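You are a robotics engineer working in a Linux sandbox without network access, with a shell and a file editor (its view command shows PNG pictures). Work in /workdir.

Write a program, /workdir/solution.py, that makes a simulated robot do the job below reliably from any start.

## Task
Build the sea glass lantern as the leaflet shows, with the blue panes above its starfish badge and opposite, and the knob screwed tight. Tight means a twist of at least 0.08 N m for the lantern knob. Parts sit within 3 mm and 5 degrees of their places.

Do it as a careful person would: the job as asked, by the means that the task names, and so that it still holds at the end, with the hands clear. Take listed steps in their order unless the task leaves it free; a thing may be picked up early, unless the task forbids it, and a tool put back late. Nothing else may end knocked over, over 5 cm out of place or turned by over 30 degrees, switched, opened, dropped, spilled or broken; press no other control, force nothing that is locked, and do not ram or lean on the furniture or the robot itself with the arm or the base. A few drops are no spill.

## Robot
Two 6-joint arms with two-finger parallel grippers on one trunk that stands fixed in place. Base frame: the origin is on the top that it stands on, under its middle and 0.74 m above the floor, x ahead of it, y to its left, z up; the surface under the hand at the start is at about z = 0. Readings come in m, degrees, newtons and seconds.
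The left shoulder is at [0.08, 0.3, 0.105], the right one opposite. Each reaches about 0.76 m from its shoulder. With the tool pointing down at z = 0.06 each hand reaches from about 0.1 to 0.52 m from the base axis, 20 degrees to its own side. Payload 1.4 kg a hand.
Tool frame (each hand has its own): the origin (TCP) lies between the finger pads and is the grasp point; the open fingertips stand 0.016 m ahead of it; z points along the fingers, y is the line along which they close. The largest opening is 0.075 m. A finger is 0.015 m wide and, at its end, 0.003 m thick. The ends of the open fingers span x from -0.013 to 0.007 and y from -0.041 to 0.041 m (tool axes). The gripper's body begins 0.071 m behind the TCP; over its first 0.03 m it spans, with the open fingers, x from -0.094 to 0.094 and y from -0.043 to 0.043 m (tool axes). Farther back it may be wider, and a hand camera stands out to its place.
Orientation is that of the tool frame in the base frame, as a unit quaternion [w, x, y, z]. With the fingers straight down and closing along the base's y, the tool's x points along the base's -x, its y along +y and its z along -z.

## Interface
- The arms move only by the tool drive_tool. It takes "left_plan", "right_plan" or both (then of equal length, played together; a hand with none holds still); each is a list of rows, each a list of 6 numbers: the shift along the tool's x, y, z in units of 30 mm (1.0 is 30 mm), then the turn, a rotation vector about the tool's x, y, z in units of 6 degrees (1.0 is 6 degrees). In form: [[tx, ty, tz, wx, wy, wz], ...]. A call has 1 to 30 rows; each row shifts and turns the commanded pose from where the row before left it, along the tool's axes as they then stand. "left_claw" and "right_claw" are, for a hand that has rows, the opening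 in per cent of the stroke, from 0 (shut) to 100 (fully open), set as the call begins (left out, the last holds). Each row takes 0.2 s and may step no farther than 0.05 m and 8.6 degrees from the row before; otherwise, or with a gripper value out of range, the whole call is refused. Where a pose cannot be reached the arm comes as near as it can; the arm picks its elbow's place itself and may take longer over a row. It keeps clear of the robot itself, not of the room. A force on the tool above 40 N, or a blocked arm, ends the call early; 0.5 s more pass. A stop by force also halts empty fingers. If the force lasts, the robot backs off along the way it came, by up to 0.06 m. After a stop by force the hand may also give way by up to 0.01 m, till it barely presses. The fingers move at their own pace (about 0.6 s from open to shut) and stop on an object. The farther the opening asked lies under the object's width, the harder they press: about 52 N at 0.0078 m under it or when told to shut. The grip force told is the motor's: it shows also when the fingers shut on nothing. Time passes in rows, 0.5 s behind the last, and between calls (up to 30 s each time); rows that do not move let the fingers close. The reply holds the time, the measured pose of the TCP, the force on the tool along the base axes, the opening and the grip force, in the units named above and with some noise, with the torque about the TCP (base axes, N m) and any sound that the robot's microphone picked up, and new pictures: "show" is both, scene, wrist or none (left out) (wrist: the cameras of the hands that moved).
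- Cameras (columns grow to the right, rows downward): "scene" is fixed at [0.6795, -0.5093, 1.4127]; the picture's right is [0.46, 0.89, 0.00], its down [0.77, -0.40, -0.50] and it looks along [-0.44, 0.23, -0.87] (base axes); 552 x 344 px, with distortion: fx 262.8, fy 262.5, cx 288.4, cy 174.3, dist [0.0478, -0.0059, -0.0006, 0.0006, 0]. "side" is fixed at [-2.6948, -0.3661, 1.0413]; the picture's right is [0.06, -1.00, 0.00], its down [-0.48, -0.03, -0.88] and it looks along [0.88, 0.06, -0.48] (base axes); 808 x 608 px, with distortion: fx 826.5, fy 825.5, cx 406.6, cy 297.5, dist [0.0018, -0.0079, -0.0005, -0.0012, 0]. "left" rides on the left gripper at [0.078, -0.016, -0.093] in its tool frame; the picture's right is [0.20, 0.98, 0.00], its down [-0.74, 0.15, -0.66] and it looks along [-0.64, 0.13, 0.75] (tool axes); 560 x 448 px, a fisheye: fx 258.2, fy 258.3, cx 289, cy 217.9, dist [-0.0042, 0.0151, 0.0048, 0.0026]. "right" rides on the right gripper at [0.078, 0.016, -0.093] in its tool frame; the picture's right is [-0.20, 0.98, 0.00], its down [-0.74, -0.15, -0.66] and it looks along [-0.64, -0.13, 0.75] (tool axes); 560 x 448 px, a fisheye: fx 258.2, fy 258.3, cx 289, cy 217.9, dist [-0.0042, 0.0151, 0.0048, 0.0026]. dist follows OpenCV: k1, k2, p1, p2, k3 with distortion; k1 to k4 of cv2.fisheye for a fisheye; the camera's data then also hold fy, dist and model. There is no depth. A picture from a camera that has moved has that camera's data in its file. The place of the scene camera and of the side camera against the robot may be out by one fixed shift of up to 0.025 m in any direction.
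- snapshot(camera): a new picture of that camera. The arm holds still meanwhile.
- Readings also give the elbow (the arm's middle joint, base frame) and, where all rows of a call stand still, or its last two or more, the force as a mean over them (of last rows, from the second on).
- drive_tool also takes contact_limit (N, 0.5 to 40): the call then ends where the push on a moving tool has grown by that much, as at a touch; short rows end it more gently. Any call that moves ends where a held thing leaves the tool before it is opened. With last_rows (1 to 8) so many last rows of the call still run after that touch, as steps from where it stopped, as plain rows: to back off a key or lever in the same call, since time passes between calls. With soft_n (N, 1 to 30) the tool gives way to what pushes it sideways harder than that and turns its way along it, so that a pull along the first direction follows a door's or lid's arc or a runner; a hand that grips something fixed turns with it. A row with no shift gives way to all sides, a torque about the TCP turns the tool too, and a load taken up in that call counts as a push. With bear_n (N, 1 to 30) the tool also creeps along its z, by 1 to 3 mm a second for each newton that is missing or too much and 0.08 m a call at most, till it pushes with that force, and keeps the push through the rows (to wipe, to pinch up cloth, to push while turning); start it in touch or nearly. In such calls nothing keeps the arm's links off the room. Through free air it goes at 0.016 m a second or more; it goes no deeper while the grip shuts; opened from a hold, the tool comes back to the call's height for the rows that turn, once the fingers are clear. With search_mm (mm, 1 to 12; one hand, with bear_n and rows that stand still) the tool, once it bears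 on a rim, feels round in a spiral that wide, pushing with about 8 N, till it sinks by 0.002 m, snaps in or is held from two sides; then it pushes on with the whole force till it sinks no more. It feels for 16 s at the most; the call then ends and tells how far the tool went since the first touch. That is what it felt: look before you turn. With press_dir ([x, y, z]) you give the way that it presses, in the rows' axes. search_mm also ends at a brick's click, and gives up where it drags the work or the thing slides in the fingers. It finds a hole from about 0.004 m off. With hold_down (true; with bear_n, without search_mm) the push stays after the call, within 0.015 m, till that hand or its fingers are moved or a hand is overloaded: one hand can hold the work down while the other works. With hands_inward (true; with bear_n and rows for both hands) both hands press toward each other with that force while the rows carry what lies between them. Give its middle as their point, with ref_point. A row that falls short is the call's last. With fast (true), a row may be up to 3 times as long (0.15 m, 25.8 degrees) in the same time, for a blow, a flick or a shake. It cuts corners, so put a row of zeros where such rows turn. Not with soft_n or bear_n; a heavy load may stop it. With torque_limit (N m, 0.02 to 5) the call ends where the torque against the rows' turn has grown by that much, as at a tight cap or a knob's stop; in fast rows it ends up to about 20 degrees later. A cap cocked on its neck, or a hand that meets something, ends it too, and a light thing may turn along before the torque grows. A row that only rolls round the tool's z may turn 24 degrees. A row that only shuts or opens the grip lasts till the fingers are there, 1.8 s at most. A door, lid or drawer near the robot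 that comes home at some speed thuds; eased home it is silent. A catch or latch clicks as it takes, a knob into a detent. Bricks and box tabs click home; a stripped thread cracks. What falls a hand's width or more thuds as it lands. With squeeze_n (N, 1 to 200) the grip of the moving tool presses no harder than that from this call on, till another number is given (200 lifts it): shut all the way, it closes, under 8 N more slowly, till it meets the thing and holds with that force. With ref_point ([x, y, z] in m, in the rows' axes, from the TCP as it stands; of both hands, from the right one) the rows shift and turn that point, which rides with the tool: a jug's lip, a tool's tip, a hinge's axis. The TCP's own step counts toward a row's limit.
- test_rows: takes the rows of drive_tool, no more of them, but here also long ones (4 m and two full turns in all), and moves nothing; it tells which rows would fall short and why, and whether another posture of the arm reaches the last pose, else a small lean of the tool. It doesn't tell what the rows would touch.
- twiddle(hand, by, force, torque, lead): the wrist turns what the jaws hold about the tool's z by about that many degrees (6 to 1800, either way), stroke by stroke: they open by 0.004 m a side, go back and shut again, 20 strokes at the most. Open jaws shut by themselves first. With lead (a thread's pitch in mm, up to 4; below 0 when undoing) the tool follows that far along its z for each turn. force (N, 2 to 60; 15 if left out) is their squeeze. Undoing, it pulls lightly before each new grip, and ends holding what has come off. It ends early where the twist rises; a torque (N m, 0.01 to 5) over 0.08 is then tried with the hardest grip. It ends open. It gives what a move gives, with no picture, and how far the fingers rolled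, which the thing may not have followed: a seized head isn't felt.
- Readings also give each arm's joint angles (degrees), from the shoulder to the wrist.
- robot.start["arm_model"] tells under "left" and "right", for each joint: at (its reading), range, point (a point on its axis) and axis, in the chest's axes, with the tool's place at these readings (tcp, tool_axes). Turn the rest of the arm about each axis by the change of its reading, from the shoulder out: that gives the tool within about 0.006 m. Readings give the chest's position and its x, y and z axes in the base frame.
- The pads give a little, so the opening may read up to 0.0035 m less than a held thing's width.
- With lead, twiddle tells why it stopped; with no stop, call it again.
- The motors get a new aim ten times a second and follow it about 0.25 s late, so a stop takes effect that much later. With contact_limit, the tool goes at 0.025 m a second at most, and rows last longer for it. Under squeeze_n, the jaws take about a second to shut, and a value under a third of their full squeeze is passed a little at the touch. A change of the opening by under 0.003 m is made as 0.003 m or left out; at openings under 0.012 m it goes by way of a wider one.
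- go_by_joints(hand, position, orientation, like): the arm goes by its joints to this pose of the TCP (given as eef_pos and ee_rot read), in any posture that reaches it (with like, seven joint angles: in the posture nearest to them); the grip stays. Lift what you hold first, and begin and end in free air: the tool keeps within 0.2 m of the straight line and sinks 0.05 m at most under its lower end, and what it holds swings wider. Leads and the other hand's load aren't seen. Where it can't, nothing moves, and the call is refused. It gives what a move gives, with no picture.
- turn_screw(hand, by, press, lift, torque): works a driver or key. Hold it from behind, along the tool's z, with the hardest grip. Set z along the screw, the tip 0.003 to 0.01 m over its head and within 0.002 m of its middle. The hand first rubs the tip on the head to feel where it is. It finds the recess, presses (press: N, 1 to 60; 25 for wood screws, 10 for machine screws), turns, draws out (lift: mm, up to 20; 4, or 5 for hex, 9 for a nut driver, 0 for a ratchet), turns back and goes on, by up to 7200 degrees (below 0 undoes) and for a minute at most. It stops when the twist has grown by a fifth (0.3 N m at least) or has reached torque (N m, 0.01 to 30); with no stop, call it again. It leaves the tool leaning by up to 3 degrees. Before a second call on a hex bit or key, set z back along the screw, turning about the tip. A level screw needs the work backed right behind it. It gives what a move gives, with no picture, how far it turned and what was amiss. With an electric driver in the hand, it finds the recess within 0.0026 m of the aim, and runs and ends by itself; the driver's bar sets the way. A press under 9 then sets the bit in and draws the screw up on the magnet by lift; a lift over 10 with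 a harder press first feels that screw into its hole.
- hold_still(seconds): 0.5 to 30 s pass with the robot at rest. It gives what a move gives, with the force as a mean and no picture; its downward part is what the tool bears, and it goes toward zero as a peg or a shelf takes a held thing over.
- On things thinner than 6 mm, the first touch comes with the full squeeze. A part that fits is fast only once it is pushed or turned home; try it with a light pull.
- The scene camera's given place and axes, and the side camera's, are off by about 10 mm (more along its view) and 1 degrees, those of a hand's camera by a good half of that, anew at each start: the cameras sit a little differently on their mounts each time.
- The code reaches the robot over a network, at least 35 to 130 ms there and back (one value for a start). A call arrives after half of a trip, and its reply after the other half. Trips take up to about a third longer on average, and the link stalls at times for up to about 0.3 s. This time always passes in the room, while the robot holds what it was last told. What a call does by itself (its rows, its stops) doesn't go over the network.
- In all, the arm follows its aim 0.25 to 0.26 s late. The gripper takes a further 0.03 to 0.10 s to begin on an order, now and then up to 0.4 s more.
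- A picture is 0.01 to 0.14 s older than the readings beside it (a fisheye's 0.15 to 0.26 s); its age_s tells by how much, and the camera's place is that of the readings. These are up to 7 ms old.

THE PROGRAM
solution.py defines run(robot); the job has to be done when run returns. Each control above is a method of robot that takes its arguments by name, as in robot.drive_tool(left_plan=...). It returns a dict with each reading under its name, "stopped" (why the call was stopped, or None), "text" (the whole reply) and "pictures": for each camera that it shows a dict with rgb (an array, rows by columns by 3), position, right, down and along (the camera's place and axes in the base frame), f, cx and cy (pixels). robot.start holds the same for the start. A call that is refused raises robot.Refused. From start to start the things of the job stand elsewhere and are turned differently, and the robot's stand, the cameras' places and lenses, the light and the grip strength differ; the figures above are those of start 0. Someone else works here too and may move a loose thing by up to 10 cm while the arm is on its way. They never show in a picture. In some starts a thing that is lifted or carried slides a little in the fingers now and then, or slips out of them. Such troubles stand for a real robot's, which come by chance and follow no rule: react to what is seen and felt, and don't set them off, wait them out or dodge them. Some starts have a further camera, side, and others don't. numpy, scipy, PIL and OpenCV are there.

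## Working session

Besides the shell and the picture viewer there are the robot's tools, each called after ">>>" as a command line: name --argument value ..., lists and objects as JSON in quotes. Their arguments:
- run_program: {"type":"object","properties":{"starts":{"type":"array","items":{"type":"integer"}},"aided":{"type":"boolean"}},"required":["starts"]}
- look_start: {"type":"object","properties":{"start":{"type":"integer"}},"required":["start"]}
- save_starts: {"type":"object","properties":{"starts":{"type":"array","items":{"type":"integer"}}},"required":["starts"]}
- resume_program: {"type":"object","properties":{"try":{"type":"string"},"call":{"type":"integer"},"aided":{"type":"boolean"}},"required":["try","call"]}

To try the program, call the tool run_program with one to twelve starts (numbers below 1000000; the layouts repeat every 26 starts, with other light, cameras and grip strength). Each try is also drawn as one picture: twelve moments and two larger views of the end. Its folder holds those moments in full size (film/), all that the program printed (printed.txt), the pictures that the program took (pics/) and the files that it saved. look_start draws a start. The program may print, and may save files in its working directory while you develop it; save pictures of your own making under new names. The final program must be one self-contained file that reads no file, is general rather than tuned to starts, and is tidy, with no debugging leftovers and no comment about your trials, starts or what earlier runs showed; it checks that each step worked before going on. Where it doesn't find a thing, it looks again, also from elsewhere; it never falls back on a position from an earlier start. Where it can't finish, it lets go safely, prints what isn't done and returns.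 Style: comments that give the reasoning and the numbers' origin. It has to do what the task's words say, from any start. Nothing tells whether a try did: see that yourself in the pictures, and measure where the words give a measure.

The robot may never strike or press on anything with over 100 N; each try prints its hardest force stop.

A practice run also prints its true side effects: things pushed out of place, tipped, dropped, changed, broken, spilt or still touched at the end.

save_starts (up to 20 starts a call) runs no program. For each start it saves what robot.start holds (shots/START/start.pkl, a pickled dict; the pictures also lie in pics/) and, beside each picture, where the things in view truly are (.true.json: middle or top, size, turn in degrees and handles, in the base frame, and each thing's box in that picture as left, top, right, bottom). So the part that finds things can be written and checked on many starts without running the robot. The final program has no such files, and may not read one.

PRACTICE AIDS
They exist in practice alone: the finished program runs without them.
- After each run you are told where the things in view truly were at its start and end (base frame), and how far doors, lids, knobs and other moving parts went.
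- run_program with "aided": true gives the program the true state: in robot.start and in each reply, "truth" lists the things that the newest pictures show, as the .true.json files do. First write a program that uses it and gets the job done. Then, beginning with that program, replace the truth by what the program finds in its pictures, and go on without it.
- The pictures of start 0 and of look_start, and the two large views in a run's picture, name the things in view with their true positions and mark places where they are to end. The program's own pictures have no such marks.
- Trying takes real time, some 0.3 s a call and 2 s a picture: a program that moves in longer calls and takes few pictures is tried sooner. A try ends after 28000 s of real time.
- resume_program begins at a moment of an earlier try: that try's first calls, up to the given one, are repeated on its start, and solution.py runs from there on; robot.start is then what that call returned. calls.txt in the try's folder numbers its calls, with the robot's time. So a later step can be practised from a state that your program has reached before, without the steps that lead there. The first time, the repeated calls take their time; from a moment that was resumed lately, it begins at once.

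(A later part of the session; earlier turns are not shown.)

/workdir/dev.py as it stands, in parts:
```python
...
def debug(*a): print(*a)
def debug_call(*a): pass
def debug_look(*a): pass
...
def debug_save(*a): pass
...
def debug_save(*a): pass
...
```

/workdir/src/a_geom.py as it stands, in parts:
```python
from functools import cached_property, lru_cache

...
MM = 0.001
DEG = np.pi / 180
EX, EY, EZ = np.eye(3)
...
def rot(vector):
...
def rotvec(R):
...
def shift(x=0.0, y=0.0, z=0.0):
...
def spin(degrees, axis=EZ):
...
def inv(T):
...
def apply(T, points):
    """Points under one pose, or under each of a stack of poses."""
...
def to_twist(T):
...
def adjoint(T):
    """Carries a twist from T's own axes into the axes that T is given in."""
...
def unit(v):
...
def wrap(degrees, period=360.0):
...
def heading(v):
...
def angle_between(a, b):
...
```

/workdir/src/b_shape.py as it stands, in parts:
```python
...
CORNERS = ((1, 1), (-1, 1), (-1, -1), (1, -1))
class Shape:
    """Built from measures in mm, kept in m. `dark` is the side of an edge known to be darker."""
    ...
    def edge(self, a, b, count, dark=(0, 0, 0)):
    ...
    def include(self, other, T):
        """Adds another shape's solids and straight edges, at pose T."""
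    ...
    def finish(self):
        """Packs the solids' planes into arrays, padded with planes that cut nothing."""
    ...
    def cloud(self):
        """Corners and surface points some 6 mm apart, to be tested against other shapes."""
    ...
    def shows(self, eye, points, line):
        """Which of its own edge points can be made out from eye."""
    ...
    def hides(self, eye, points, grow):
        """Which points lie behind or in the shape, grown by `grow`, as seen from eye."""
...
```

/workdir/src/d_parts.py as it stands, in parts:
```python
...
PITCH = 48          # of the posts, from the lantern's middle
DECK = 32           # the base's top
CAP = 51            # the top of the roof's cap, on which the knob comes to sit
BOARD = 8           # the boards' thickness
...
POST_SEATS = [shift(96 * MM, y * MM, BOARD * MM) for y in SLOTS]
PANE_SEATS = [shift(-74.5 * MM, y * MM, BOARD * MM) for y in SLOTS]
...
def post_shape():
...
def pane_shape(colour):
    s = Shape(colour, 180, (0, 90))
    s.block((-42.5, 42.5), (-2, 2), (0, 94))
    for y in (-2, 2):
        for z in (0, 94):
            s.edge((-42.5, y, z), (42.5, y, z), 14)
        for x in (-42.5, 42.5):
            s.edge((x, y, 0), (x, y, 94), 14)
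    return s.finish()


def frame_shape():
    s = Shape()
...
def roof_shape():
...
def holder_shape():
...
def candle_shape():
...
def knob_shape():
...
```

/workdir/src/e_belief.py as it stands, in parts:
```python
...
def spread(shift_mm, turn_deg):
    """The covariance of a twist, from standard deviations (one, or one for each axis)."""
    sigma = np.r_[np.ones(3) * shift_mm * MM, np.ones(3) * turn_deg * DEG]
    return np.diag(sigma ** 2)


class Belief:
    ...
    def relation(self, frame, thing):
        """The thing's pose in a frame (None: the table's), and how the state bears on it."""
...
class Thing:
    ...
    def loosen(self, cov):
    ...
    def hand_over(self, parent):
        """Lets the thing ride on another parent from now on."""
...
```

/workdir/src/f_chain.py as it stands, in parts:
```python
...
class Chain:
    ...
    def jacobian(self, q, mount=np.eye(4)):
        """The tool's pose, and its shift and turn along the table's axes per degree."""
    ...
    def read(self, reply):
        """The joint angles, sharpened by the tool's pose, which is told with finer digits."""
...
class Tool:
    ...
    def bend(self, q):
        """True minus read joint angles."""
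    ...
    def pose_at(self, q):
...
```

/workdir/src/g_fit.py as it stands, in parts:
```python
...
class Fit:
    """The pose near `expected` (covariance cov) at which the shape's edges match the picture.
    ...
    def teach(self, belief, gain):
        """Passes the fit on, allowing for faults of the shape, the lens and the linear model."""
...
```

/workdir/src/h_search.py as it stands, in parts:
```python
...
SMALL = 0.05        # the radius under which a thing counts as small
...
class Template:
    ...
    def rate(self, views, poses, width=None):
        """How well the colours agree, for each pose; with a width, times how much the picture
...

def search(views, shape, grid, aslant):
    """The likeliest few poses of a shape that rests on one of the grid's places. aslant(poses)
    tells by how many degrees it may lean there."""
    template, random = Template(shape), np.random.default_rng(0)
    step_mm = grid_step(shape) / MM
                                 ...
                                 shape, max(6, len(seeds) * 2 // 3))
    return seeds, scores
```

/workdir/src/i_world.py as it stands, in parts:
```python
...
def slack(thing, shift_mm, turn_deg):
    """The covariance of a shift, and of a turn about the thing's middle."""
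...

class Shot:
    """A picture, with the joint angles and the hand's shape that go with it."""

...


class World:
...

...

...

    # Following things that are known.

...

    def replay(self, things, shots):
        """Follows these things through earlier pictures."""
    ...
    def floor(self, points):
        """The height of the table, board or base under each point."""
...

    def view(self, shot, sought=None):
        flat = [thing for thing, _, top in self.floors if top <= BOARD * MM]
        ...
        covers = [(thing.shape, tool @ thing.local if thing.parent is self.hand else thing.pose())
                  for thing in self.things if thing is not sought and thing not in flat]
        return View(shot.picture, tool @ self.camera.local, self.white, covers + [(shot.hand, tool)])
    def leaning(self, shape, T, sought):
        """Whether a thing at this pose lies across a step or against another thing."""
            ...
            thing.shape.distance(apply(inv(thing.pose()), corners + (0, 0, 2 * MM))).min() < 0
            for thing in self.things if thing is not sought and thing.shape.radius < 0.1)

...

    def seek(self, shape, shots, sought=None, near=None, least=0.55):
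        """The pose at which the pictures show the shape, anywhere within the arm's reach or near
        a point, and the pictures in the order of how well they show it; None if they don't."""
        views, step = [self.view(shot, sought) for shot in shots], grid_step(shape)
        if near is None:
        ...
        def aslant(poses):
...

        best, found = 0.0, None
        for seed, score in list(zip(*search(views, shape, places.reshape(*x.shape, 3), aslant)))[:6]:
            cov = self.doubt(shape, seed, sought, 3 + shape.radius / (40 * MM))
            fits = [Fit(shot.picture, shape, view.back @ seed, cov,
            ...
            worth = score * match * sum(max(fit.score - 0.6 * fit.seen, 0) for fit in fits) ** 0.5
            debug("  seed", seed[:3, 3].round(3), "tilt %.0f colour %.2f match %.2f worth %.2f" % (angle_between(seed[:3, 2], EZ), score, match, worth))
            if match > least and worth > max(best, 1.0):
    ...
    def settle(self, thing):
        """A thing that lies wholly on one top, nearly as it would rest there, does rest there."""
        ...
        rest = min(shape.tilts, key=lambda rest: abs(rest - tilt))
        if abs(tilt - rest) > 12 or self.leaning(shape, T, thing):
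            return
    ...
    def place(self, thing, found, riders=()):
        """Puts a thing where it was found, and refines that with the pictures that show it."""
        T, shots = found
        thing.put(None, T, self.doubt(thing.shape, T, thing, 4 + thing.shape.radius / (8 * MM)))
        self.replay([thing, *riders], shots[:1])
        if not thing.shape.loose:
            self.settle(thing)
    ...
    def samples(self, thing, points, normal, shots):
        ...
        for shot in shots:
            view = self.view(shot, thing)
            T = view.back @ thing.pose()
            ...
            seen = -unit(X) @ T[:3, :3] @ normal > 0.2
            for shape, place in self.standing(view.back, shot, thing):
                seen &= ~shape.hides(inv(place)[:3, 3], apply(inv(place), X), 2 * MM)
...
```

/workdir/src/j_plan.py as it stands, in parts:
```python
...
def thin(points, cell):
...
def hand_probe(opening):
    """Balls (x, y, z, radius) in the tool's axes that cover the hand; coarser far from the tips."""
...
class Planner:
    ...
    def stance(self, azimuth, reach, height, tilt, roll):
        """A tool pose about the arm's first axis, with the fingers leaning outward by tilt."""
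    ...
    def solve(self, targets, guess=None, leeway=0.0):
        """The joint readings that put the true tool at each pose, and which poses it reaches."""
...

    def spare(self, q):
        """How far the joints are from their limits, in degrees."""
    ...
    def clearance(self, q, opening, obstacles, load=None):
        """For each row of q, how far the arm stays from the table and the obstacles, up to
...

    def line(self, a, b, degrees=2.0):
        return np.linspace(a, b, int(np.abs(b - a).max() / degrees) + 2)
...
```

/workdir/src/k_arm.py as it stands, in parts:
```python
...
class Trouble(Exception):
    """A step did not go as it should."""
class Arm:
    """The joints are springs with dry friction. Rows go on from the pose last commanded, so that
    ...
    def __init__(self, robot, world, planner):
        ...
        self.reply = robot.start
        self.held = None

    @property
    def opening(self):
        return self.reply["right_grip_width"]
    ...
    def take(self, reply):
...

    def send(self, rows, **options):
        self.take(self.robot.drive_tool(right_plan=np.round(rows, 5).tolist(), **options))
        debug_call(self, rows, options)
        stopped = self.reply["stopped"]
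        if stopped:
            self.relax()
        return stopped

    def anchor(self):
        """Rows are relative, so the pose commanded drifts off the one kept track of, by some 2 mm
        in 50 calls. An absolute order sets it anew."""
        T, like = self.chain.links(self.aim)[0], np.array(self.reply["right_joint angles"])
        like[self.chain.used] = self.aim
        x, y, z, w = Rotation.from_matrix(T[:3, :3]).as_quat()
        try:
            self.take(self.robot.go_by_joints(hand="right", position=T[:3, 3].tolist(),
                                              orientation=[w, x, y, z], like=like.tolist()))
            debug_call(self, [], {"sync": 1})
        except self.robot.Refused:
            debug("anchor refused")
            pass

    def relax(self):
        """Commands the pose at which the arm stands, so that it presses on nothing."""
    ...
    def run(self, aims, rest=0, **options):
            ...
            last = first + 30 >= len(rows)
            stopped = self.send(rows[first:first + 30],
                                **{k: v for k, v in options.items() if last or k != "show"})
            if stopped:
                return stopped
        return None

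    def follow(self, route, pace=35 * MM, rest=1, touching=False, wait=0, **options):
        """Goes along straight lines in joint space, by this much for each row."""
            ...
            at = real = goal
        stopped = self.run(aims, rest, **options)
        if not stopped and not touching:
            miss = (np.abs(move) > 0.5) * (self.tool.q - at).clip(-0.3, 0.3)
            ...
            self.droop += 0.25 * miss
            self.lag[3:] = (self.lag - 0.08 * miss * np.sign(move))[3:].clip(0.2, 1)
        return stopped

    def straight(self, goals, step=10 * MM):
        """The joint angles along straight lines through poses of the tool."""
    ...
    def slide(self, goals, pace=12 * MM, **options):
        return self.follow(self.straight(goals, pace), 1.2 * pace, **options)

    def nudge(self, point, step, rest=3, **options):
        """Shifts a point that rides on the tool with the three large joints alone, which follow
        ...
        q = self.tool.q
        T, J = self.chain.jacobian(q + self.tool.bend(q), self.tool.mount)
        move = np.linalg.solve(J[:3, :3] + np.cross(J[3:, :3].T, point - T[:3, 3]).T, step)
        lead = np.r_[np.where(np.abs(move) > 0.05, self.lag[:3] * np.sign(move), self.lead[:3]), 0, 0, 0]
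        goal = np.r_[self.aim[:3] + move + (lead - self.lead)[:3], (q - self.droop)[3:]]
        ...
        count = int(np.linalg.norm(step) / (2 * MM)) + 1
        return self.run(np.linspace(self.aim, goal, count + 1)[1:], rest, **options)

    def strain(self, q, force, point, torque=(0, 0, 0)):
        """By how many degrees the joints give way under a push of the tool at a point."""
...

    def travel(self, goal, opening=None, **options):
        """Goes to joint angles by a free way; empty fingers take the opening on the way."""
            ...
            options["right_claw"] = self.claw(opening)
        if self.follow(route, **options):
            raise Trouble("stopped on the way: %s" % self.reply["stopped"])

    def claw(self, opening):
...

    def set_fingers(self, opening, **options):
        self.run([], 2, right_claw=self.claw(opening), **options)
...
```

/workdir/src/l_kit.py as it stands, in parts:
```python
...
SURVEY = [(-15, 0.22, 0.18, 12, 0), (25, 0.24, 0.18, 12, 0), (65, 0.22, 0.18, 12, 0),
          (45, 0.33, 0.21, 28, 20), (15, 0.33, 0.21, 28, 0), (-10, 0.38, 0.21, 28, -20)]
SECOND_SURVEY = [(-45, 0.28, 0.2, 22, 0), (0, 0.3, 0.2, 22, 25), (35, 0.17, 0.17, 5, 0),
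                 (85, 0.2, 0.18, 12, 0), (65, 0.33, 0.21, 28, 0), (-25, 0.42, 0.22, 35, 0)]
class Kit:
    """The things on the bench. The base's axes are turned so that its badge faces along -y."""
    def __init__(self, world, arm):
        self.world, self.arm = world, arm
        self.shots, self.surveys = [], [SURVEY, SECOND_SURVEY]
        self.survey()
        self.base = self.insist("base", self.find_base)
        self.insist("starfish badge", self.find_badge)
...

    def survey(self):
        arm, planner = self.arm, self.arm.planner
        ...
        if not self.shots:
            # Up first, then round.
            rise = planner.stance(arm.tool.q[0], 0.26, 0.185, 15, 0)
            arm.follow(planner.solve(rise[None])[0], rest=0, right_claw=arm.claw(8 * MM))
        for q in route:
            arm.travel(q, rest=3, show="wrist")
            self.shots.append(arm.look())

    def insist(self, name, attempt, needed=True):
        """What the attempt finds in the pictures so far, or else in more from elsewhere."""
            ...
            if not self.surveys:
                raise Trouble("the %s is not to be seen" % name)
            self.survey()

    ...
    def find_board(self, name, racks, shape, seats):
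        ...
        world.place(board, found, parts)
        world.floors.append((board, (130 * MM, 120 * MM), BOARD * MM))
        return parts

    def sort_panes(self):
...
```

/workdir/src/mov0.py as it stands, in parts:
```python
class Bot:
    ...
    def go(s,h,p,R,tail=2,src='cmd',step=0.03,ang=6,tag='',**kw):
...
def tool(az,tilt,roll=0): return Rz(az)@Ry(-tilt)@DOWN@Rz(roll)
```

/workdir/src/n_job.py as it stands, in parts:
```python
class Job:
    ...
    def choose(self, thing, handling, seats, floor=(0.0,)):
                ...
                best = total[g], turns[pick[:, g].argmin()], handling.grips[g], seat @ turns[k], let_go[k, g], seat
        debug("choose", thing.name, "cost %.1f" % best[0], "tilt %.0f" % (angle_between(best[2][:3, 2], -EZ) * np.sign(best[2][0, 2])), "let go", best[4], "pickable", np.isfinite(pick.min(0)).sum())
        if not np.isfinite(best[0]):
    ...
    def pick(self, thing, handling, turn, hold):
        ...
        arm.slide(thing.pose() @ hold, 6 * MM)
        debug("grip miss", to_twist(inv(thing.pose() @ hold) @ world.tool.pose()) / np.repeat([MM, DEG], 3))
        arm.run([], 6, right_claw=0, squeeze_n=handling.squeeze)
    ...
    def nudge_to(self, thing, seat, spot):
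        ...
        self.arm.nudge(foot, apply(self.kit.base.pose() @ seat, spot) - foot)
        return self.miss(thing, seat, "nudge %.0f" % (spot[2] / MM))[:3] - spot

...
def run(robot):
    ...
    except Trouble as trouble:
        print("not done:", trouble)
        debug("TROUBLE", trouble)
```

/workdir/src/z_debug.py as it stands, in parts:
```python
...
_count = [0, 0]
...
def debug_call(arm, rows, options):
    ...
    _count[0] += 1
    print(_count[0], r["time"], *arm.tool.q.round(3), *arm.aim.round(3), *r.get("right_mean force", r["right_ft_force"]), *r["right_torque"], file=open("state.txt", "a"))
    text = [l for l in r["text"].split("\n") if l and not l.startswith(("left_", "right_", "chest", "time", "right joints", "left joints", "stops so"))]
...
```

```bash
cd /workdir; grep "TT\|STOP\|torque_" runs/020_start1/log.txt | cut -c1-290
```

```text
  #322 t834 rows 19 torque_=0.1 F [3. 1. 3.] w 26.7/16 dq [ 0.  -0.  -0.1 -0.5 -0.6 -0.5] 
TT end 0 sq 20 lim 0.10 None ([0.398, -0.175, 0.197], 128.0) ([0.398, -0.175, 0.159], -47.0) ([0.398, -0.175, 0.132], 134.0) ([0.398, -0.175, 0.019], -45.0) Tq [0.02, 0.05, 0.04] az -35 h 2.2
TT free 0 ([0.398, -0.174, 0.197], 129.0) ([0.398, -0.175, 0.159], -47.0) ([0.398, -0.175, 0.132], 134.0) ([0.398, -0.175, 0.019], -45.0) Tq [-0.03, -0.01, -0.06] az 70 h 2.2
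  #327 t848 rows 19 torque_=0.1 F [3. 1. 3.] w 26.7/16 dq [ -5.9  -9.6  12.6 -17.9 -23.7 -53.8] stopped in row 11 (right hand): the torque grew by the amount asked; the commanded pose is now the measured one
STOP stopped in row 11 (right hand): the torque grew by the amount asked; the commanded pose is now the measured one [0.05, 0.09, -0.05]
TT end 1 sq 20 lim 0.10 stopped in row 11 (right hand): the torque grew by the amount asked; the commanded pose is now the measured one ([0.398, -0.174, 0.197], 74.0) ([0.398, -0.174, 0.159], -47.0) ([0.398, -0.174, 0.132], 134.0) ([0.398, -0.175, 0.019], -45.0) Tq [0.02, 0.06, 0.02] az 15
TT free 1 ([0.398, -0.175, 0.197], 74.0) ([0.398, -0.175, 0.159], -47.0) ([0.398, -0.175, 0.132], 134.0) ([0.398, -0.175, 0.019], -45.0) Tq [-0.04, -0.03, -0.05] az 70 h 1.7
  #333 t864 rows 19 torque_=0.1 F [1. 1. 3.] w 26.7/17 dq [-0.  -0.1  0.  -0.8 -0.8 -1.4] 
TT end 2 sq 20 lim 0.10 None ([0.398, -0.175, 0.197], 63.0) ([0.398, -0.175, 0.16], -48.0) ([0.398, -0.175, 0.132], 133.0) ([0.398, -0.175, 0.019], -45.0) Tq [0.06, 0.02, 0.22] az -34 h 1.8
TT free 2 ([0.398, -0.175, 0.197], 64.0) ([0.398, -0.175, 0.159], -47.0) ([0.398, -0.175, 0.132], 134.0) ([0.398, -0.175, 0.019], -45.0) Tq [-0.06, -0.05, -0.04] az 70 h 1.9
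  #338 t875 rows 19 torque_=0.1 F [-4. -0. -0.] w 26.9/16 dq [ -12.4   -3.3    4.3   -6.6  -49.1 -105.3] stopped in row 4 (right hand): the torque grew by the amount asked; the commanded pose is now the measured one
STOP stopped in row 4 (right hand): the torque grew by the amount asked; the commanded pose is now the measured one [-0.02, 0.06, -0.07]
TT end 3 sq 20 lim 0.14 stopped in row 4 (right hand): the torque grew by the amount asked; the commanded pose is now the measured one ([0.398, -0.174, 0.197], 67.0) ([0.398, -0.174, 0.159], -44.0) ([0.398, -0.174, 0.132], 135.0) ([0.398, -0.175, 0.019], -45.0) Tq [0.01, 0.03, 0.07] az 66 
TT free 3 ([0.398, -0.174, 0.197], 67.0) ([0.398, -0.174, 0.159], -44.0) ([0.398, -0.174, 0.132], 135.0) ([0.398, -0.175, 0.019], -45.0) Tq [-0.04, -0.05, -0.03] az 70 h 1.9
  #344 t887 rows 19 torque_=0.1 F [4. 2. 4.] w 25.8/29 dq [ -3.7  -8.2  11.  -17.1 -14.5 -38.6] stopped in row 15 (right hand): the torque grew by the amount asked; the commanded pose is now the measured one
STOP stopped in row 15 (right hand): the torque grew by the amount asked; the commanded pose is now the measured one [-0.02, 0.09, -0.09]
TT end 4 sq 30 lim 0.14 stopped in row 15 (right hand): the torque grew by the amount asked; the commanded pose is now the measured one ([0.397, -0.173, 0.197], 66.0) ([0.397, -0.173, 0.16], -45.0) ([0.397, -0.173, 0.132], 136.0) ([0.398, -0.175, 0.019], -45.0) Tq [0.01, 0.02, 0.0] az 0 h 
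TT free 4 ([0.398, -0.174, 0.197], 66.0) ([0.398, -0.174, 0.159], -46.0) ([0.398, -0.174, 0.132], 135.0) ([0.398, -0.175, 0.019], -45.0) Tq [-0.02, -0.02, -0.04] az 70 h 1.8
  #350 t900 rows 19 torque_=0.2 F [1. 0. 0.] w 26.5/26 dq [ -5.7  -9.8  12.9 -18.4 -23.4 -54. ] stopped in row 11 (right hand): the torque grew by the amount asked; the commanded pose is now the measured one
STOP stopped in row 11 (right hand): the torque grew by the amount asked; the commanded pose is now the measured one [0.01, -0.04, -0.08]
TT end 5 sq 30 lim 0.20 stopped in row 11 (right hand): the torque grew by the amount asked; the commanded pose is now the measured one ([0.397, -0.174, 0.197], 64.0) ([0.397, -0.174, 0.16], -48.0) ([0.397, -0.175, 0.132], 133.0) ([0.398, -0.175, 0.019], -45.0) Tq [0.06, 0.0, -0.03] az 15 
TT free 5 ([0.398, -0.174, 0.197], 64.0) ([0.398, -0.174, 0.159], -47.0) ([0.398, -0.175, 0.132], 134.0) ([0.398, -0.175, 0.019], -45.0) Tq [-0.04, -0.04, -0.05] az 70 h 1.6
  #357 t915 rows 19 torque_=0.3 F [-2. -2. -0.] w 26.2/40 dq [ 0.1 -0.4  0.3 -1.1 -0.7 -2. ] 
TT end 6 sq 45 lim 0.30 None ([0.398, -0.175, 0.197], 62.0) ([0.398, -0.175, 0.16], -49.0) ([0.398, -0.175, 0.132], 132.0) ([0.398, -0.175, 0.019], -45.0) Tq [0.05, 0.03, 0.36] az -34 h 1.8
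TT free 6 ([0.398, -0.175, 0.197], 64.0) ([0.398, -0.175, 0.159], -47.0) ([0.398, -0.175, 0.132], 134.0) ([0.398, -0.175, 0.019], -45.0) Tq [-0.04, 0.0, -0.06] az 70 h 1.8
```

```bash
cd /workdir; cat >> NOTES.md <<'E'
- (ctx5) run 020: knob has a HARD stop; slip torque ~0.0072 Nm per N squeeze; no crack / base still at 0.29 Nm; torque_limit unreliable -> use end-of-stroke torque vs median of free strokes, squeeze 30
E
mkdir -p old; cp -r src old/src_v1; mv src/base0.py src/e1.py src/e2.py src/e3.py src/e4.py src/mov0.py old/
python - <<'E'
import re
def sub(path, old, new):
    s=open(path).read()
    assert s.count(old)==1, (path, old[:50], s.count(old))
    open(path,'w').write(s.replace(old,new))

# pane: short edges across the corners
sub('src/d_parts.py','''            s.edge((x, y, 0), (x, y, 94), 14)
    return s.finish()''','''            s.edge((x, y, 0), (x, y, 94), 14)
    # The hand's camera sees a held pane edge on, and then only its corners tell where it ends.
    for x, z in ((-42.5, 0), (42.5, 0), (-42.5, 94), (42.5, 94)):
        s.edge((x, -2, z), (x, 2, z), 3)
    return s.finish()''')

# ---- world
s=open('src/i_world.py').read()
a=s.index('    # Following things that are known.')
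b=s.index('    def replay(')
s=s[:a]+'''    def riders(self, thing):
        return [other for other in self.things
                if other.parent is thing or (other.parent and other.parent.parent is thing)]

    def lose(self, thing):
        """Takes a thing off the map till it is found again."""
        thing.hand_over(None)
        if thing in self.things:
            self.things.remove(thing)

    # Following things that are known.

    def standing(self, back, shot, but):
        """The shapes that may hide the things in `but`, with their poses in the camera's axes."""
        hand = inv(self.camera.local) @ self.hand.local
        return [(shot.hand, hand)] * (self.hand not in but) + [
            (thing.shape, hand @ thing.local if thing.parent is self.hand else back @ thing.pose())
            for thing in self.things if thing not in but]

    def track(self, thing, shot, budged=None):
        """Learns from the thing's edges in a picture. It is also tried that the thing has budged,
        by about this covariance or far more; that is believed only if it fits clearly better."""
        T, H = self.belief.relation(self.camera, thing)
        cov = H @ self.belief.cov @ H.T
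        others = self.standing(inv(self.camera.pose()), shot, [thing])
        fit, leeway = Fit(shot.picture, thing.shape, T, cov, others), 0
        for scale in (1, 6) if budged is not None and fit.seen > 8 else ():
            wide = Fit(shot.picture, thing.shape, T, cov + scale * budged, others)
            debug_wide(thing, fit, wide, scale)
            if wide.match > max(0.7, fit.match) and wide.score > 1.05 * fit.score + 4:
                fit, leeway = wide, scale * budged
            if fit.match > 0.75:
                break
        thing.loosen(leeway)
        if fit.seen > 8 and fit.match > 0.55:
            fit.teach(self.belief, H)
        thing.fit = fit

    def observe(self, shot, doubted=()):
        """Follows all things, the best known first, as they pin down the camera for the rest.
        A held thing can only slide along the pads, and turn between them."""
        def doubt(thing):
            H = self.belief.relation(self.camera, thing)[1]
            return thing in doubted, np.trace((H @ self.belief.cov @ H.T)[3:, 3:]) * thing.shape.rough

        for thing in sorted(self.things, key=doubt):
            if thing.parent is self.hand:
                self.track(thing, shot, in_pads(thing, (3, 0.1, 3), (0.2, 5, 0.2)))
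            else:
                self.track(thing, shot, slack(thing, 4, 5) if thing in doubted else None)

'''+s[b:]
s=s.replace('''class Shot:''','''def in_pads(thing, shift_mm, turn_deg):
    """The covariance of a held thing's shift and turn, given in the hand's axes at the pads."""
    A = adjoint(inv(thing.local) @ shift(z=6 * MM))
    return A @ spread(shift_mm, turn_deg) @ A.T


class Shot:''')
s=s.replace('def view(self, shot, sought=None):','def view(self, shot, sought):')
s=s.replace('for thing in self.things if thing is not sought and thing not in flat]','for thing in self.things if thing not in sought + flat]')
s=s.replace('for thing in self.things if thing is not sought and thing.shape.radius < 0.1)','for thing in self.things if thing not in sought and thing.shape.loose)')
s=s.replace('''    def seek(self, shape, shots, sought=None, near=None, least=0.55):
        """The pose at which the pictures show the shape, anywhere within the arm's reach or near
        a point, and the pictures in the order of how well they show it; None if they don't."""
''','''    def seek(self, shape, shots, sought=(), near=None, guesses=(), least=0.55):
        """The pose at which the pictures show the shape, anywhere within the arm's reach or near
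        a point, and the pictures in the order of how well they show it; None if they don't.
        `sought` are the known things that the shape stands for."""
        sought = list(sought)
''')
s=s.replace('''        best, found = 0.0, None
        for seed, score in list(zip(*search(views, shape, places.reshape(*x.shape, 3), aslant)))[:6]:
''','''        best, found = 0.0, None
        for seed, score in search(views, shape, places.reshape(*x.shape, 3), aslant, guesses):
''')
s=s.replace('self.leaning(shape, T, thing):','self.leaning(shape, T, [thing]):')
s=s.replace('self.doubt(thing.shape, T, thing, 4 +','self.doubt(thing.shape, T, [thing], 4 +')
s=s.replace('''        T, shots = found
        thing.put''','''        T, shots = found
        if thing not in self.things:
            self.things.append(thing)
        thing.put''')
s=s.replace('view = self.view(shot, thing)','view = self.view(shot, [thing])').replace('self.standing(view.back, shot, thing):','self.standing(view.back, shot, [thing]):')
open('src/i_world.py','w').write(s)

sub('src/h_search.py','''def search(views, shape, grid, aslant):
    """The likeliest few poses of a shape that rests on one of the grid's places. aslant(poses)
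    tells by how many degrees it may lean there."""''','''def search(views, shape, grid, aslant, guesses):
    """The likeliest few poses of a shape that rests on one of the grid's places, and the guesses,
    each with its score. aslant(poses) tells by how many degrees it may lean there."""''')
sub('src/h_search.py','''    return seeds, scores
''','''    seeds = np.array([*seeds[:6], *guesses])
    return zip(seeds, template.rate(views, seeds, width))
''')
sub('src/e_belief.py','''    sigma = np.r_[np.ones(3) * shift_mm * MM, np.ones(3) * turn_deg * DEG]''','''    sigma = np.r_[np.full(3, MM) * shift_mm, np.full(3, DEG) * turn_deg]''')

# ---- planner
sub('src/j_plan.py','''    def spare(self, q):''','''    def lever(self, q, spot):
        """Where a spot of the tool is, and how it moves for each degree of the three large joints."""
        T, J = self.chain.jacobian(q + self.tool.bend(q), self.tool.mount)
        return apply(T, spot), J[:3, :3] + np.cross(J[3:, :3].T, T[:3, :3] @ spot).T

    def raised(self, q, spot, height):
        """The joint angles that lift a spot of the tool with the wrist left as it is, by a height
        or as far as the elbow allows."""
        goal = self.lever(q, spot)[0]
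        for _ in range(8):
            goal = goal + height / 8 * EZ
            point, J = self.lever(q, spot)
            higher = q + np.r_[np.linalg.solve(J, goal - point), 0, 0, 0]
            if higher[2] < self.limits[2, 0] - 4:
                break
            q = higher
        return q

    def spare(self, q):''')
sub('src/j_plan.py','''    def line(self, a, b, degrees=2.0):''','''    def vantages(self, thing, opening):
        """Two postures from which the camera has a thing's place in sight, from different sides.
        That place lies ahead of the hand, where the fingers hide nothing."""
        middle = apply(thing.pose(), thing.shape.middle)
        back = 70 * MM + thing.shape.radius
        poses = np.array([shift(*middle) @ spin(azimuth) @ spin(180 - tilt, EY) @ shift(-0.02, 0, -far)
                          for azimuth in range(0, 360, 20) for tilt in (0, 15, 30, 45, 60)
                          for far in (back, back + 0.05)])
        q, reached = self.solve(poses)
        q = q[reached]
        q = q[self.clearance(q, opening, self.obstacles()) > 20 * MM]
        eyes = (self.tool.pose_at(q) @ self.world.camera.local)[:, :3, 3]
        points = apply(thing.pose(), thing.shape.cloud[::len(thing.shape.cloud) // 40 + 1])
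        others = [(shape, inv(T)) for shape, T in self.obstacles([thing, *self.world.riders(thing)])]
        hidden = [np.any([shape.hides(apply(T, eye), apply(T, points), -2 * MM) for shape, T in others], 0)
                  for eye in eyes]
        rays = middle - eyes
        worth = (1.05 - np.mean(hidden, -1)) / np.linalg.norm(rays, axis=1) * (1 - unit(rays)[:, 2])
        if not len(q):
            return []
        first = worth.argmax()
        apart = np.linalg.norm(unit(rays) - unit(rays[first]), axis=1)
        return [q[first], q[(worth * np.minimum(apart, 0.6)).argmax()]]

    def line(self, a, b, degrees=2.0):''')

# ---- arm
s=open('src/k_arm.py').read()
s=s.replace('''        self.held = None

    @property
    def opening''','''        self.held, self.grasp = None, 0.0   # the thing in the fingers, and their opening on it

    @property
    def opening''')
a=s.index('    def send(');b=s.index('    def anchor(')
s=s[:a]+'''    def send(self, rows, **options):
        try:
            self.take(self.robot.drive_tool(right_plan=np.round(rows, 5).tolist(), **options))
        except self.robot.Refused as refusal:
            self.relax()
            raise Trouble(f"a move was refused ({refusal})") from None
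        debug_call(self, rows, options)
        stopped = self.reply["stopped"]
        if stopped:
            self.relax()
            self.take(self.robot.hold_still(seconds=1))     # fingers that lost their load shut
            debug_call(self, [], {"hold": 1})
        if self.held and self.opening < self.grasp / 2:
            thing, self.held = self.held, None
            self.world.lose(thing)
            raise Trouble(f"the {thing.name} slipped out of the fingers")
        if stopped:
            raise Trouble(stopped)

'''+s[b:]
s=s.replace('''        try:
            self.take(self.robot.go_by_joints(hand="right", position=T[:3, 3].tolist(),
                                              orientation=[w, x, y, z], like=like.tolist()))
            debug_call(self, [], {"sync": 1})
        except self.robot.Refused:
            debug("anchor refused")
            pass
''','''        with suppress(self.robot.Refused):
            self.take(self.robot.go_by_joints(hand="right", position=T[:3, 3].tolist(),
                                              orientation=[w, x, y, z], like=like.tolist()))
            debug_call(self, [], {"sync": 1})
''')
s=s.replace('''            stopped = self.send(rows[first:first + 30],
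                                **{k: v for k, v in options.items() if last or k != "show"})
            if stopped:
                return stopped
        return None
''','''            self.send(rows[first:first + 30],
                      **{k: v for k, v in options.items() if last or k != "show"})
''')
s=s.replace('''        stopped = self.run(aims, rest, **options)
        if not stopped and not touching:''','''        self.run(aims, rest, **options)
        if not touching:''').replace('''.clip(0.2, 1)
        return stopped
''','''.clip(0.2, 1)
''')
s=s.replace('        return self.follow(self.straight(goals, pace), 1.2 * pace, **options)','        self.follow(self.straight(goals, pace), 1.2 * pace, **options)')
s=s.replace('''        T, J = self.chain.jacobian(q + self.tool.bend(q), self.tool.mount)
        move = np.linalg.solve(J[:3, :3] + np.cross(J[3:, :3].T, point - T[:3, 3]).T, step)
''','''        move = np.linalg.solve(self.planner.lever(q, apply(inv(self.tool.pose()), point))[1], step)
''').replace('        return self.run(np.linspace(self.aim, goal','        self.run(np.linspace(self.aim, goal')
a=s.index('    def strain(');b=s.index('    def travel(')
s=s[:a]+'''    def strain(self, q, force):
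        """By how many degrees the joints give way when the tool pushes with a force."""
        J = self.chain.jacobian(q + self.tool.bend(q), self.tool.mount)[1]
        return J[:3].T @ force / DEG / self.STIFFNESS

'''+s[b:]
s=s.replace('''        if self.follow(route, **options):
            raise Trouble("stopped on the way: %s" % self.reply["stopped"])
''','''        self.follow(route, **options)
''')
a=s.index('    def set_fingers(')
s=s[:a]+'''    def open(self, opening):
        self.held = None
        self.run([], 2, right_claw=self.claw(opening))

    def shut(self, squeeze):
        self.run([], 6, right_claw=0, squeeze_n=squeeze)

    def look(self, *doubted):
        """Learns from the picture of the last call, or from a new one."""
        if "right" not in (self.reply.get("pictures") or {}):
            self.run([], 2, show="wrist")
        shot = self.world.shot(self.reply)
        self.world.observe(shot, doubted)
        debug_look(self, shot)
        return shot
'''
open('src/k_arm.py','w').write(s)
sub('src/a_geom.py','from functools import','from contextlib import suppress\nfrom functools import')

# ---- kit
s=open('src/l_kit.py').read()
s=s.replace('''        self.survey()
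        self.base =''','''        # Up first, then round.
        rise = arm.planner.stance(arm.tool.q[0], 0.26, 0.185, 15, 0)
        arm.follow(arm.planner.solve(rise[None])[0], rest=0, right_claw=arm.claw(8 * MM))
        self.shots = self.survey(self.surveys.pop(0))
        self.base =''').replace('self.shots, self.surveys = [], [SURVEY, SECOND_SURVEY]','self.surveys, self.racks = [SURVEY, SECOND_SURVEY], {}')
a=s.index('    def survey(');b=s.index('    def insist(')
s=s[:a]+'''    def visit(self, postures, *doubted):
        """Pictures from each of these postures that the arm finds a way to."""
        shots = []
        for q in postures:
            with suppress(Trouble):
                self.arm.travel(q, rest=3, show="wrist")
                shots.append(self.arm.look(*doubted))
        return shots

    def survey(self, stances):
        planner = self.arm.planner
        q = planner.solve(np.array([planner.stance(*stance) for stance in stances]))[0]
        return self.visit(q[planner.clearance(q, self.arm.opening, planner.obstacles()) > 20 * MM])

    def inspect(self, thing):
        return self.visit(self.arm.planner.vantages(thing, self.arm.opening), thing)

'''+s[b:]
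s=s.replace('''                raise Trouble("the %s is not to be seen" % name)
            self.survey()''','''                raise Trouble(f"the {name} is not to be seen")
            self.shots += self.survey(self.surveys.pop(0))''')
s=s.replace('''        world.floors.append((board, (130 * MM, 120 * MM), BOARD * MM))
''','''        world.floors.append((board, (130 * MM, 120 * MM), BOARD * MM))
        self.racks[name] = board
''')
s+='''
    def refind(self, thing, guesses=()):
        """Looks closely at where a thing was, and then all round, for where it is now. What rides
        on it is sought with it."""
        world = self.world
        riders, before = world.riders(thing), thing.pose()
        shape = thing.shape
        if riders:
            shape = Shape(period=360)
            for member in (thing, *riders):
                shape.include(member.shape, inv(before) @ member.pose())
            shape.finish()
        least = 0.7 if thing is self.base else 0.55
        for stances in (SURVEY, SECOND_SURVEY, None):
            shots = self.inspect(thing)
            found = shots and world.seek(shape, shots, [thing, *riders],
                                         apply(thing.pose(), shape.middle),
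                                         [thing.pose(), *guesses], least)
            if found:
                break
            if stances is None:
                raise Trouble(f"the {thing.name} is not to be seen")
            shots = self.survey(stances)
            found = shots and world.seek(shape, shots, [thing, *riders], least=least)
            if found:
                thing.put(None, found[0], slack(thing, 4, 5))
        T, shots = found
        # Of the turns at which it looks the same, the one nearest to how it stood.
        T = max(T @ turns_of(thing.shape), key=lambda turned: turned[:3, 0] @ before[:3, 0])
        moved = np.linalg.norm(apply(T, shape.middle) - apply(before, shape.middle))
        debug("refind", thing.name, "moved %.1f" % (moved / MM), "tilt %.0f" % angle_between(T[:3, 2], EZ))
        if shape.loose and not riders or moved > 8 * MM:
            world.place(thing, (T, shots), riders)
            world.settle(thing)
'''
open('src/l_kit.py','w').write(s)
E
cat > src/m_grip.py <<'E'


# ----------------------------------------------------------------------------------------------
# Ways to hold each part, places to put it, and the choice among them.
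# ----------------------------------------------------------------------------------------------

def grip(tilt, lowest, across=0.0):
    """The hand in a part's axes: closing along y round y = across, leaning by tilt, with the
    fingers' lowest point at a height (mm)."""
    T = spin(180 - tilt, EY)
    tips = apply(T, MM * np.array([(7, 0, 16), (-13, 0, 16)]))
    return shift(-apply(T, (0, 0, 6 * MM))[0], across * MM, lowest * MM - tips[:, 2].min()) @ T


def turning_grips(height, most=150):
    """Grips for a part that is not upright: the fingers' ends close on its axis, at a height."""
    return [(shift(z=height * MM) @ spin(180 - tilt, EY) @ shift(2 * MM, 0, -10 * MM), 1)
            for tilt in range(-most, most + 1, 15)]


class Handling:
    """grips: (hand in the part's axes, cost); `turning` ones serve only to lay it down anew.
    width: of the part between the pads; gap: how much wider they open; squeeze (N); lift: how far
    it must go straight up to be free; play: how exactly it must meet its seat."""

    def __init__(self, shape, grips, turning, width, gap, squeeze, lift, play):
        balls = hand_probe(round(width) + 4)
        rows = [(T, cost, k < len(grips)) for k, (T, cost) in enumerate(grips + turning)
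                if (shape.distance(apply(T, balls[:, :3])) > balls[:, 3] / 2).all()]
        self.grips, self.costs, self.final = map(np.array, zip(*rows))
        self.width, self.open, self.squeeze = width * MM, (width + gap) * MM, squeeze
        self.lift, self.play = lift * MM, play * MM


HOLDER = Handling(holder_shape(), [(grip(tilt, 8), abs(tilt) / 10) for tilt in range(-20, 41, 10)],
                  turning_grips(11), width=50, gap=22, squeeze=25, lift=15, play=0.6)
CANDLE = Handling(candle_shape(), [(grip(tilt, 23), abs(tilt) / 10) for tilt in range(-50, 61, 10)],
                  turning_grips(24), width=38, gap=26, squeeze=20, lift=15, play=0.7)
# The arm cannot hold the hand upright at the height of the posts' tops, so it leans.
POST = Handling(post_shape(), [(grip(tilt, low), tilt / 25 + low / 15)
                               for tilt in range(30, 72, 2) for low in (96, 86, 76, 66, 56)]
                + [(T, 12) for T, _ in turning_grips(75, 60)],
                turning_grips(60, 120), width=18, gap=24, squeeze=200, lift=24, play=0.5)
PANE = Handling(pane_shape("glass"), [(grip(tilt, low), abs(tilt) / 30 + (70 - low) / 30)
                                      for tilt in range(-50, 66, 5) for low in (70, 60, 50, 40)],
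                [], width=4, gap=18, squeeze=40, lift=22, play=0.7)
FRAME = Handling(frame_shape(), [(grip(tilt, 1.5, PITCH * side), abs(tilt) / 15)
                                 for tilt in range(-30, 46, 5) for side in (-1, 1)],
                 [], width=24, gap=20, squeeze=50, lift=15, play=0.7)
ROOF = Handling(roof_shape(), [(grip(tilt, 36), abs(tilt) / 15) for tilt in range(-30, 56, 5)],
                [], width=35.8, gap=26, squeeze=40, lift=15, play=0.7)
KNOB = Handling(knob_shape(), [(grip(tilt, 9), abs(tilt - 35) / 15) for tilt in range(20, 66, 5)],
                turning_grips(19), width=27.5, gap=26, squeeze=20, lift=15, play=0.6)


class Seat:
    """A part's pose in a frame (a thing; None: the table). In mm above that: entry, where it meets
    what guides it; clear, where it can touch nothing; drop, from where it may be left to fall."""

    def __init__(self, frame, local, entry=0.0, clear=0.0, drop=0.0):
        self.frame, self.local = frame, local
        self.entry, self.clear, self.drop = entry * MM, max(entry, clear) * MM, drop * MM

    def origin(self):
        return np.eye(4) if self.frame is None else self.frame.pose()

    def pose(self, x=0.0, y=0.0, z=0.0):
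        return self.origin() @ shift(x, y, z) @ self.local

    def miss(self, thing):
        """How far off a thing is, along the frame's axes."""
        return (inv(self.origin()) @ thing.pose())[:3, 3] - self.local[:3, 3]

    def skew(self, thing):
        """By how many degrees a thing is turned out of the seat, as far as that shows."""
        R, period = (inv(self.pose()) @ thing.pose())[:3, :3], thing.shape.period
        return max(angle_between(R[:, 2], EZ), abs(wrap(heading(R[:, 0]), period)) if period else 0)


def turns_of(shape):
    return np.array([spin(a) for a in np.arange(0, 360, shape.period or 15)])


def rate_grips(planner, thing, T, handling, grips, rise, drop=0.0):
    """The cost of each (turn, grip) for a part at pose T that also has to be carried `rise`
    straight up from there; and the height, up to `drop`, at which the hand would let go."""
    hands = (T @ turns_of(thing.shape)[:, None] @ grips).reshape(-1, 4, 4)
    obstacles = planner.obstacles([thing])
    cost, let_go = np.full(len(hands), np.inf), np.zeros(len(hands))
    # The fingers have to point downward and close about level.
    left = np.flatnonzero((hands[:, 2, 2] < -0.2) & (np.abs(hands[:, 2, 1]) < 0.3))
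    top, room = np.zeros((len(hands), 6)), np.zeros(len(hands))
    if len(left):
        top[left], reached = planner.solve(shift(z=rise) @ hands[left])
        left = left[reached]
        room[left] = planner.clearance(top[left], handling.width, obstacles)
        left = left[room[left] > 1 * MM]
    for height in np.arange(0, drop + MM, 10 * MM):
        if not len(left):
            break
        q, reached = planner.solve(shift(z=height) @ hands[left], top[left])
        gap = np.min([room[left]] + [planner.clearance(q, opening, obstacles)
                                     for opening in (handling.width, handling.open)], 0)
        spare = np.minimum(planner.spare(q), planner.spare(top[left]))
        own = 0.06 * np.maximum(10 - spare, 0) ** 2 + 0.12 * np.maximum(6 - gap / MM, 0) ** 2 \
            + 0.15 * height / MM + 0.002 * np.abs(q[:, 4:] - (90, 0)).sum(1) \
            + 20 * np.abs(hands[left, 2, 1])
        better = reached & (gap > 0.5 * MM) & (own < cost[left])
        cost[left[better]], let_go[left[better]] = own[better], height
        left = left[~(reached & (gap > 4 * MM))]
    return cost.reshape(-1, len(grips)), let_go.reshape(-1, len(grips))


def rate_seat(planner, thing, seat, handling, grips):
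    return rate_grips(planner, thing, seat.pose(), handling, grips, seat.clear + 4 * MM, seat.drop)
E
cat > src/n_move.py <<'E'


# ----------------------------------------------------------------------------------------------
# Picking up and putting in. Nothing is forced: the soft wrist would let a pushed part turn in the
# pads, so each part is lined up by sight, and its progress downward tells whether it goes in.
# ----------------------------------------------------------------------------------------------

# Where a part is tried if it does not go in, in steps of 2.5 times its play.
PROBES = np.array([(0, 0), (0, 0), (1, 0), (-1, 0), (0, 1), (0, -1), (1, 1), (-1, -1), (1, -1), (-1, 1)])


class Mover:
    def __init__(self, world, arm):
        self.world, self.arm, self.planner = world, arm, arm.planner

    def aside(self, hand, opening, distance):
        """A pose from which the open hand can go straight to this one, or back, with its joint
        angles; and how much room that way has."""
        planner, best, choice = self.planner, -np.inf, None
        obstacles = planner.obstacles()
        back = -hand[:3, 2]
        for k, way in enumerate((back, unit(back + EZ), EZ, unit(back + unit(back * (1, 1, 0))))):
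            poses = np.array([shift(*way * d) @ hand for d in np.linspace(0, distance, 9)[1:]])
            q, reached = planner.solve(poses)
            room = planner.clearance(q, opening, obstacles)
            worth = min(room.min(), 5 * MM) + 0.2 * min(room[-1], 15 * MM) - 0.2 * MM * k
            if reached.all() and worth > best:
                best, choice = worth, (poses[-1], q[-1])
        if choice is None:
            raise Trouble("no straight way for the hand")
        return *choice, best

    def confirm(self, thing, least):
        self.arm.look(thing)
        if thing.fit.seen > 8 and thing.fit.match < least:
            raise Trouble(f"the {thing.name} is not where it was")

    def centre(self, hand):
        """Makes up for what friction has left of a move to this pose of the hand."""
        pads = apply(self.world.tool.pose(), 6 * MM * EZ)
        miss = apply(hand, 6 * MM * EZ) - pads
        debug("grip miss", miss / MM)
        if np.abs(miss).max() > 1.5 * MM:
            self.arm.nudge(pads, miss, rest=1)

    def reach(self, thing, handling, hold, least=0.75):
        """Brings the open fingers round a thing, with two looks on the way."""
        arm = self.arm
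        arm.travel(self.aside(thing.pose() @ hold, handling.open, 45 * MM)[1], handling.open,
                   rest=3, show="wrist")
        self.confirm(thing, least)
        near, _, room = self.aside(thing.pose() @ hold, handling.open, 15 * MM)
        if room < 0:
            raise Trouble(f"no room for the fingers at the {thing.name}")
        arm.slide(near, rest=3, show="wrist")
        self.confirm(thing, least)
        arm.slide(thing.pose() @ hold, 6 * MM, rest=2)
        self.centre(thing.pose() @ hold)

    def clasp(self, thing, handling, squeeze):
        self.arm.shut(squeeze)
        # The pads give, so the opening reads up to 3.5 mm under the width.
        if not max(handling.width - 5 * MM, handling.width / 2) < self.arm.opening < handling.width + 3 * MM:
            raise Trouble(f"the fingers did not close on the {thing.name}")

    def pick(self, thing, handling, hold, least):
        arm, world = self.arm, self.world
        self.reach(thing, handling, hold, least)
        self.clasp(thing, handling, handling.squeeze)
        thing.hand_over(world.hand)
        arm.held, arm.grasp = thing, arm.opening
        thing.loosen(in_pads(thing, (0.7, 2, 0.7), (2, 1, 2)))
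        arm.slide(shift(z=handling.lift) @ world.tool.pose(), 6 * MM, rest=3, show="wrist", touching=True)
        arm.look()
        debug("in hand", to_twist(hold @ thing.local) / np.repeat([MM, DEG], 3), "opening", arm.opening)

    def hold(self, thing):
        """The hand in the axes of the thing that it holds."""
        return inv(self.world.hand.local @ thing.local)

    def over(self, thing, seat, offset, height):
        """The joint angles that hold the thing this far above where it is clear of its seat. The
        wrist stands as it must at the entry, so only the large joints are left to move."""
        hold = self.hold(thing)
        q, reached = self.planner.solve((seat.pose(*offset, seat.entry) @ hold)[None], leeway=2)
        if not reached[0]:
            raise Trouble(f"the arm cannot hold the {thing.name} over its place")
        return self.planner.raised(q[0], inv(hold)[:3, 3], seat.clear - seat.entry + height)

    def arrive(self, thing, handling, seat):
        """Carries the thing to above its seat, and returns the height at which to let go. The arm
        ends a long move up to 8 mm off. A slide in the fingers calls for a new plan."""
        for _ in range(3):
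            cost, let_go = rate_seat(self.planner, thing, seat, handling, self.hold(thing)[None])
            if not np.isfinite(cost.min()):
                raise Trouble(f"the {thing.name} cannot be put in as it is held")
            seat.local, hold = seat.local @ turns_of(thing.shape)[cost.argmin()], self.hold(thing)
            self.arm.travel(self.over(thing, seat, (0, 0), 20 * MM), rest=3, show="wrist")
            self.arm.look()
            debug_miss("arrive", thing, seat)
            if np.abs(to_twist(inv(hold) @ self.hold(thing)) / np.repeat([MM, DEG], 3)).max() < 4:
                break
        group = [] if seat.frame is None else [seat.frame, *self.world.riders(seat.frame)]
        seen = np.array([member.fit.seen for member in group])
        if seen.sum() > 20 and seen @ [member.fit.match for member in group] < 0.55 * seen.sum():
            raise Trouble(f"the {seat.frame.name} is not where it was")
        return let_go[cost.argmin(), 0]

    def nudge_to(self, thing, seat, spot):
        """Nudges the held thing toward a spot above its seat; returns what is left."""
        foot = thing.pose()[:3, 3]
        self.arm.nudge(foot, seat.pose(*spot)[:3, 3] - foot)
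        debug_miss("nudge %.0f" % (spot[2] / MM), thing, seat)
        return seat.miss(thing) - spot

    def line_up(self, thing, handling, seat, offset):
        """Brings the held thing to 2 mm over the entry; False if something is in its way."""
        self.arm.follow([self.over(thing, seat, offset, 7 * MM)], 4 * MM, rest=3, show="wrist",
                        touching=True)
        self.arm.look()
        debug_miss("hover", thing, seat)
        for height in sorted({seat.clear, seat.entry}, reverse=True):
            for count in range(4):
                miss = self.nudge_to(thing, seat, np.r_[offset, height + 2 * MM])
                if np.abs(miss[:2]).max() < handling.play and miss[2] < 1.2 * MM:
                    break
                if count and miss[2] > 2.5 * MM:
                    return False
        return True

    def lower(self, thing, seat, offset, let_go):
        """Lowers the lined-up thing to the height at which to let go; False if it sticks."""
        for depth in (2 * MM, 6 * MM):
            if depth < seat.entry + 1 * MM:
                if self.nudge_to(thing, seat, np.r_[offset, seat.entry - depth])[2] > 3 * MM:
                    return False
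        # A long way has a check half way down. At the end the thing is aimed 1 mm too deep.
        way = seat.entry - let_go
        for height in [seat.entry - 25 * MM] * int(way > 40 * MM) + [let_go - 1 * MM]:
            self.arm.slide(seat.pose(z=height) @ self.hold(thing), 4 * MM, rest=3, show="wrist",
                           touching=True)
            self.arm.look()
            debug_miss("down %.0f" % (height / MM), thing, seat)
            miss = seat.miss(thing)
            if miss[2] - height > np.clip(way / 2, 4 * MM, 10 * MM) + 1 * MM \
                    or seat.entry and (np.hypot(*miss[:2]) > 5 * MM or seat.skew(thing) > 5):
                return False
        return True

    def draw_out(self, thing, seat):
        height = seat.miss(thing)[2]
        if height < seat.clear - 8 * MM:
            self.arm.slide(seat.pose(z=seat.clear + 2 * MM) @ self.hold(thing), 5 * MM, touching=True)

    def put(self, thing, handling, seat, goes_in=None):
        """Puts the held thing into its seat, and draws the hand back."""
        let_go = self.arrive(thing, handling, seat)
        for offset in 2.5 * handling.play * PROBES:
            debug("TRIAL", offset / MM)
            if self.line_up(thing, handling, seat, offset) \
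                    and (goes_in or self.lower)(thing, seat, offset, let_go):
                break
            self.draw_out(thing, seat)
        else:
            self.arm.follow([self.over(thing, seat, (0, 0), 15 * MM)], 4 * MM, touching=True)
            raise Trouble(f"the {thing.name} does not go in")
        self.arm.open(handling.open)
        if seat.entry:
            thing.put(seat.frame, seat.local, slack(thing, 0.8, 0.8))
        else:
            thing.hand_over(seat.frame)
            thing.loosen(slack(thing, 2, 2))
        self.withdraw()
        self.arm.look(thing)
        debug_miss("left", thing, seat)

    def withdraw(self):
        away = self.aside(self.world.tool.pose(), self.arm.opening, 45 * MM)[0]
        self.arm.slide(away, rest=3, show="wrist")
E
cat > src/o_job.py <<'E'


# ----------------------------------------------------------------------------------------------
# The job, in the leaflet's order.
# ----------------------------------------------------------------------------------------------

DETOUR = 25         # what it costs to lay a part down and grip it anew
TWIST = 0.11        # N m: the 0.08 asked for, and the noise of the torque reading


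class Job:
    def __init__(self, robot):
        self.world = World(robot.start)
        self.planner = Planner(self.world, robot.start)
        self.arm = Arm(robot, self.world, self.planner)
        self.mover = Mover(self.world, self.arm)
        self.kit = None
        self.random = np.random.default_rng(0)
        self.fitted = []        # (part, seat) of what is in place

    # Choosing grips, and places to lay a part down.

    def free_spots(self, thing):
        """The two roomiest level places within easy reach, between the arm's foot and the kit."""
        world, foot = self.world, self.world.chain.points[0]
        x, y = np.meshgrid(*[np.arange(-0.4, 0.4, 0.015)] * 2)
        spots = np.c_[x.ravel(), y.ravel(), 0 * x.ravel()] + foot * (1, 1, 0)
        known = ConvexHull(np.vstack([foot] + [apply(top.pose(), top.shape.corners)
                                               for top, _, _ in world.floors])[:, :2]).equations
        spots = spots[(spots[:, :2] @ known[:, :2].T + known[:, 2]).max(1) < -20 * MM]
        spots[:, 2] = world.floor(spots)
        radius = thing.shape.radius
        steps = np.ptp([world.floor(spots + (radius + 10 * MM) * rot(EZ * a * DEG)[:, 0])
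                        for a in range(0, 360, 30)] + [spots[:, 2]], axis=0)
        spots = spots[(steps == 0) & (spots[:, 2] <= BOARD * MM)]
        room = np.min([shape.distance(apply(inv(T), spots + (0, 0, 0.06)))
                       for shape, T in self.planner.fixed], 0) - 0.04
        for other in set(world.things) - {thing}:
            points = apply(other.pose(), other.shape.cloud)
            points = thin(points[points[:, 2] > (BOARD + 4) * MM, :2], 10 * MM)
            room = np.minimum(room, np.linalg.norm(spots[:, None, :2] - points, axis=2).min(1))
        reach = np.linalg.norm((spots - foot)[:, :2], axis=1)
        worth = np.minimum(room - radius, 0.07) - 0.4 * np.abs(reach - 0.29)
        worth[room < radius + 15 * MM] = -np.inf
        chosen = []
        while len(chosen) < 2 and np.isfinite(worth).any():
            chosen.append(spots[worth.argmax()])
            worth[np.linalg.norm(spots - chosen[-1], axis=1) < 0.08] = -np.inf
        return chosen

    def rests(self, thing, handling):
        """Where a part can be laid down: in its empty racks, or on free spots."""
        rests = []
        if handling in (POST, PANE):
            name, seats, depth = ("post", POST_SEATS, 16) if handling is POST else ("pane", PANE_SEATS, 14)
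            rests = [Seat(self.kit.racks[name], local, depth) for local in seats]
            others = [other for other in self.world.things if other is not thing and other.shape.loose]
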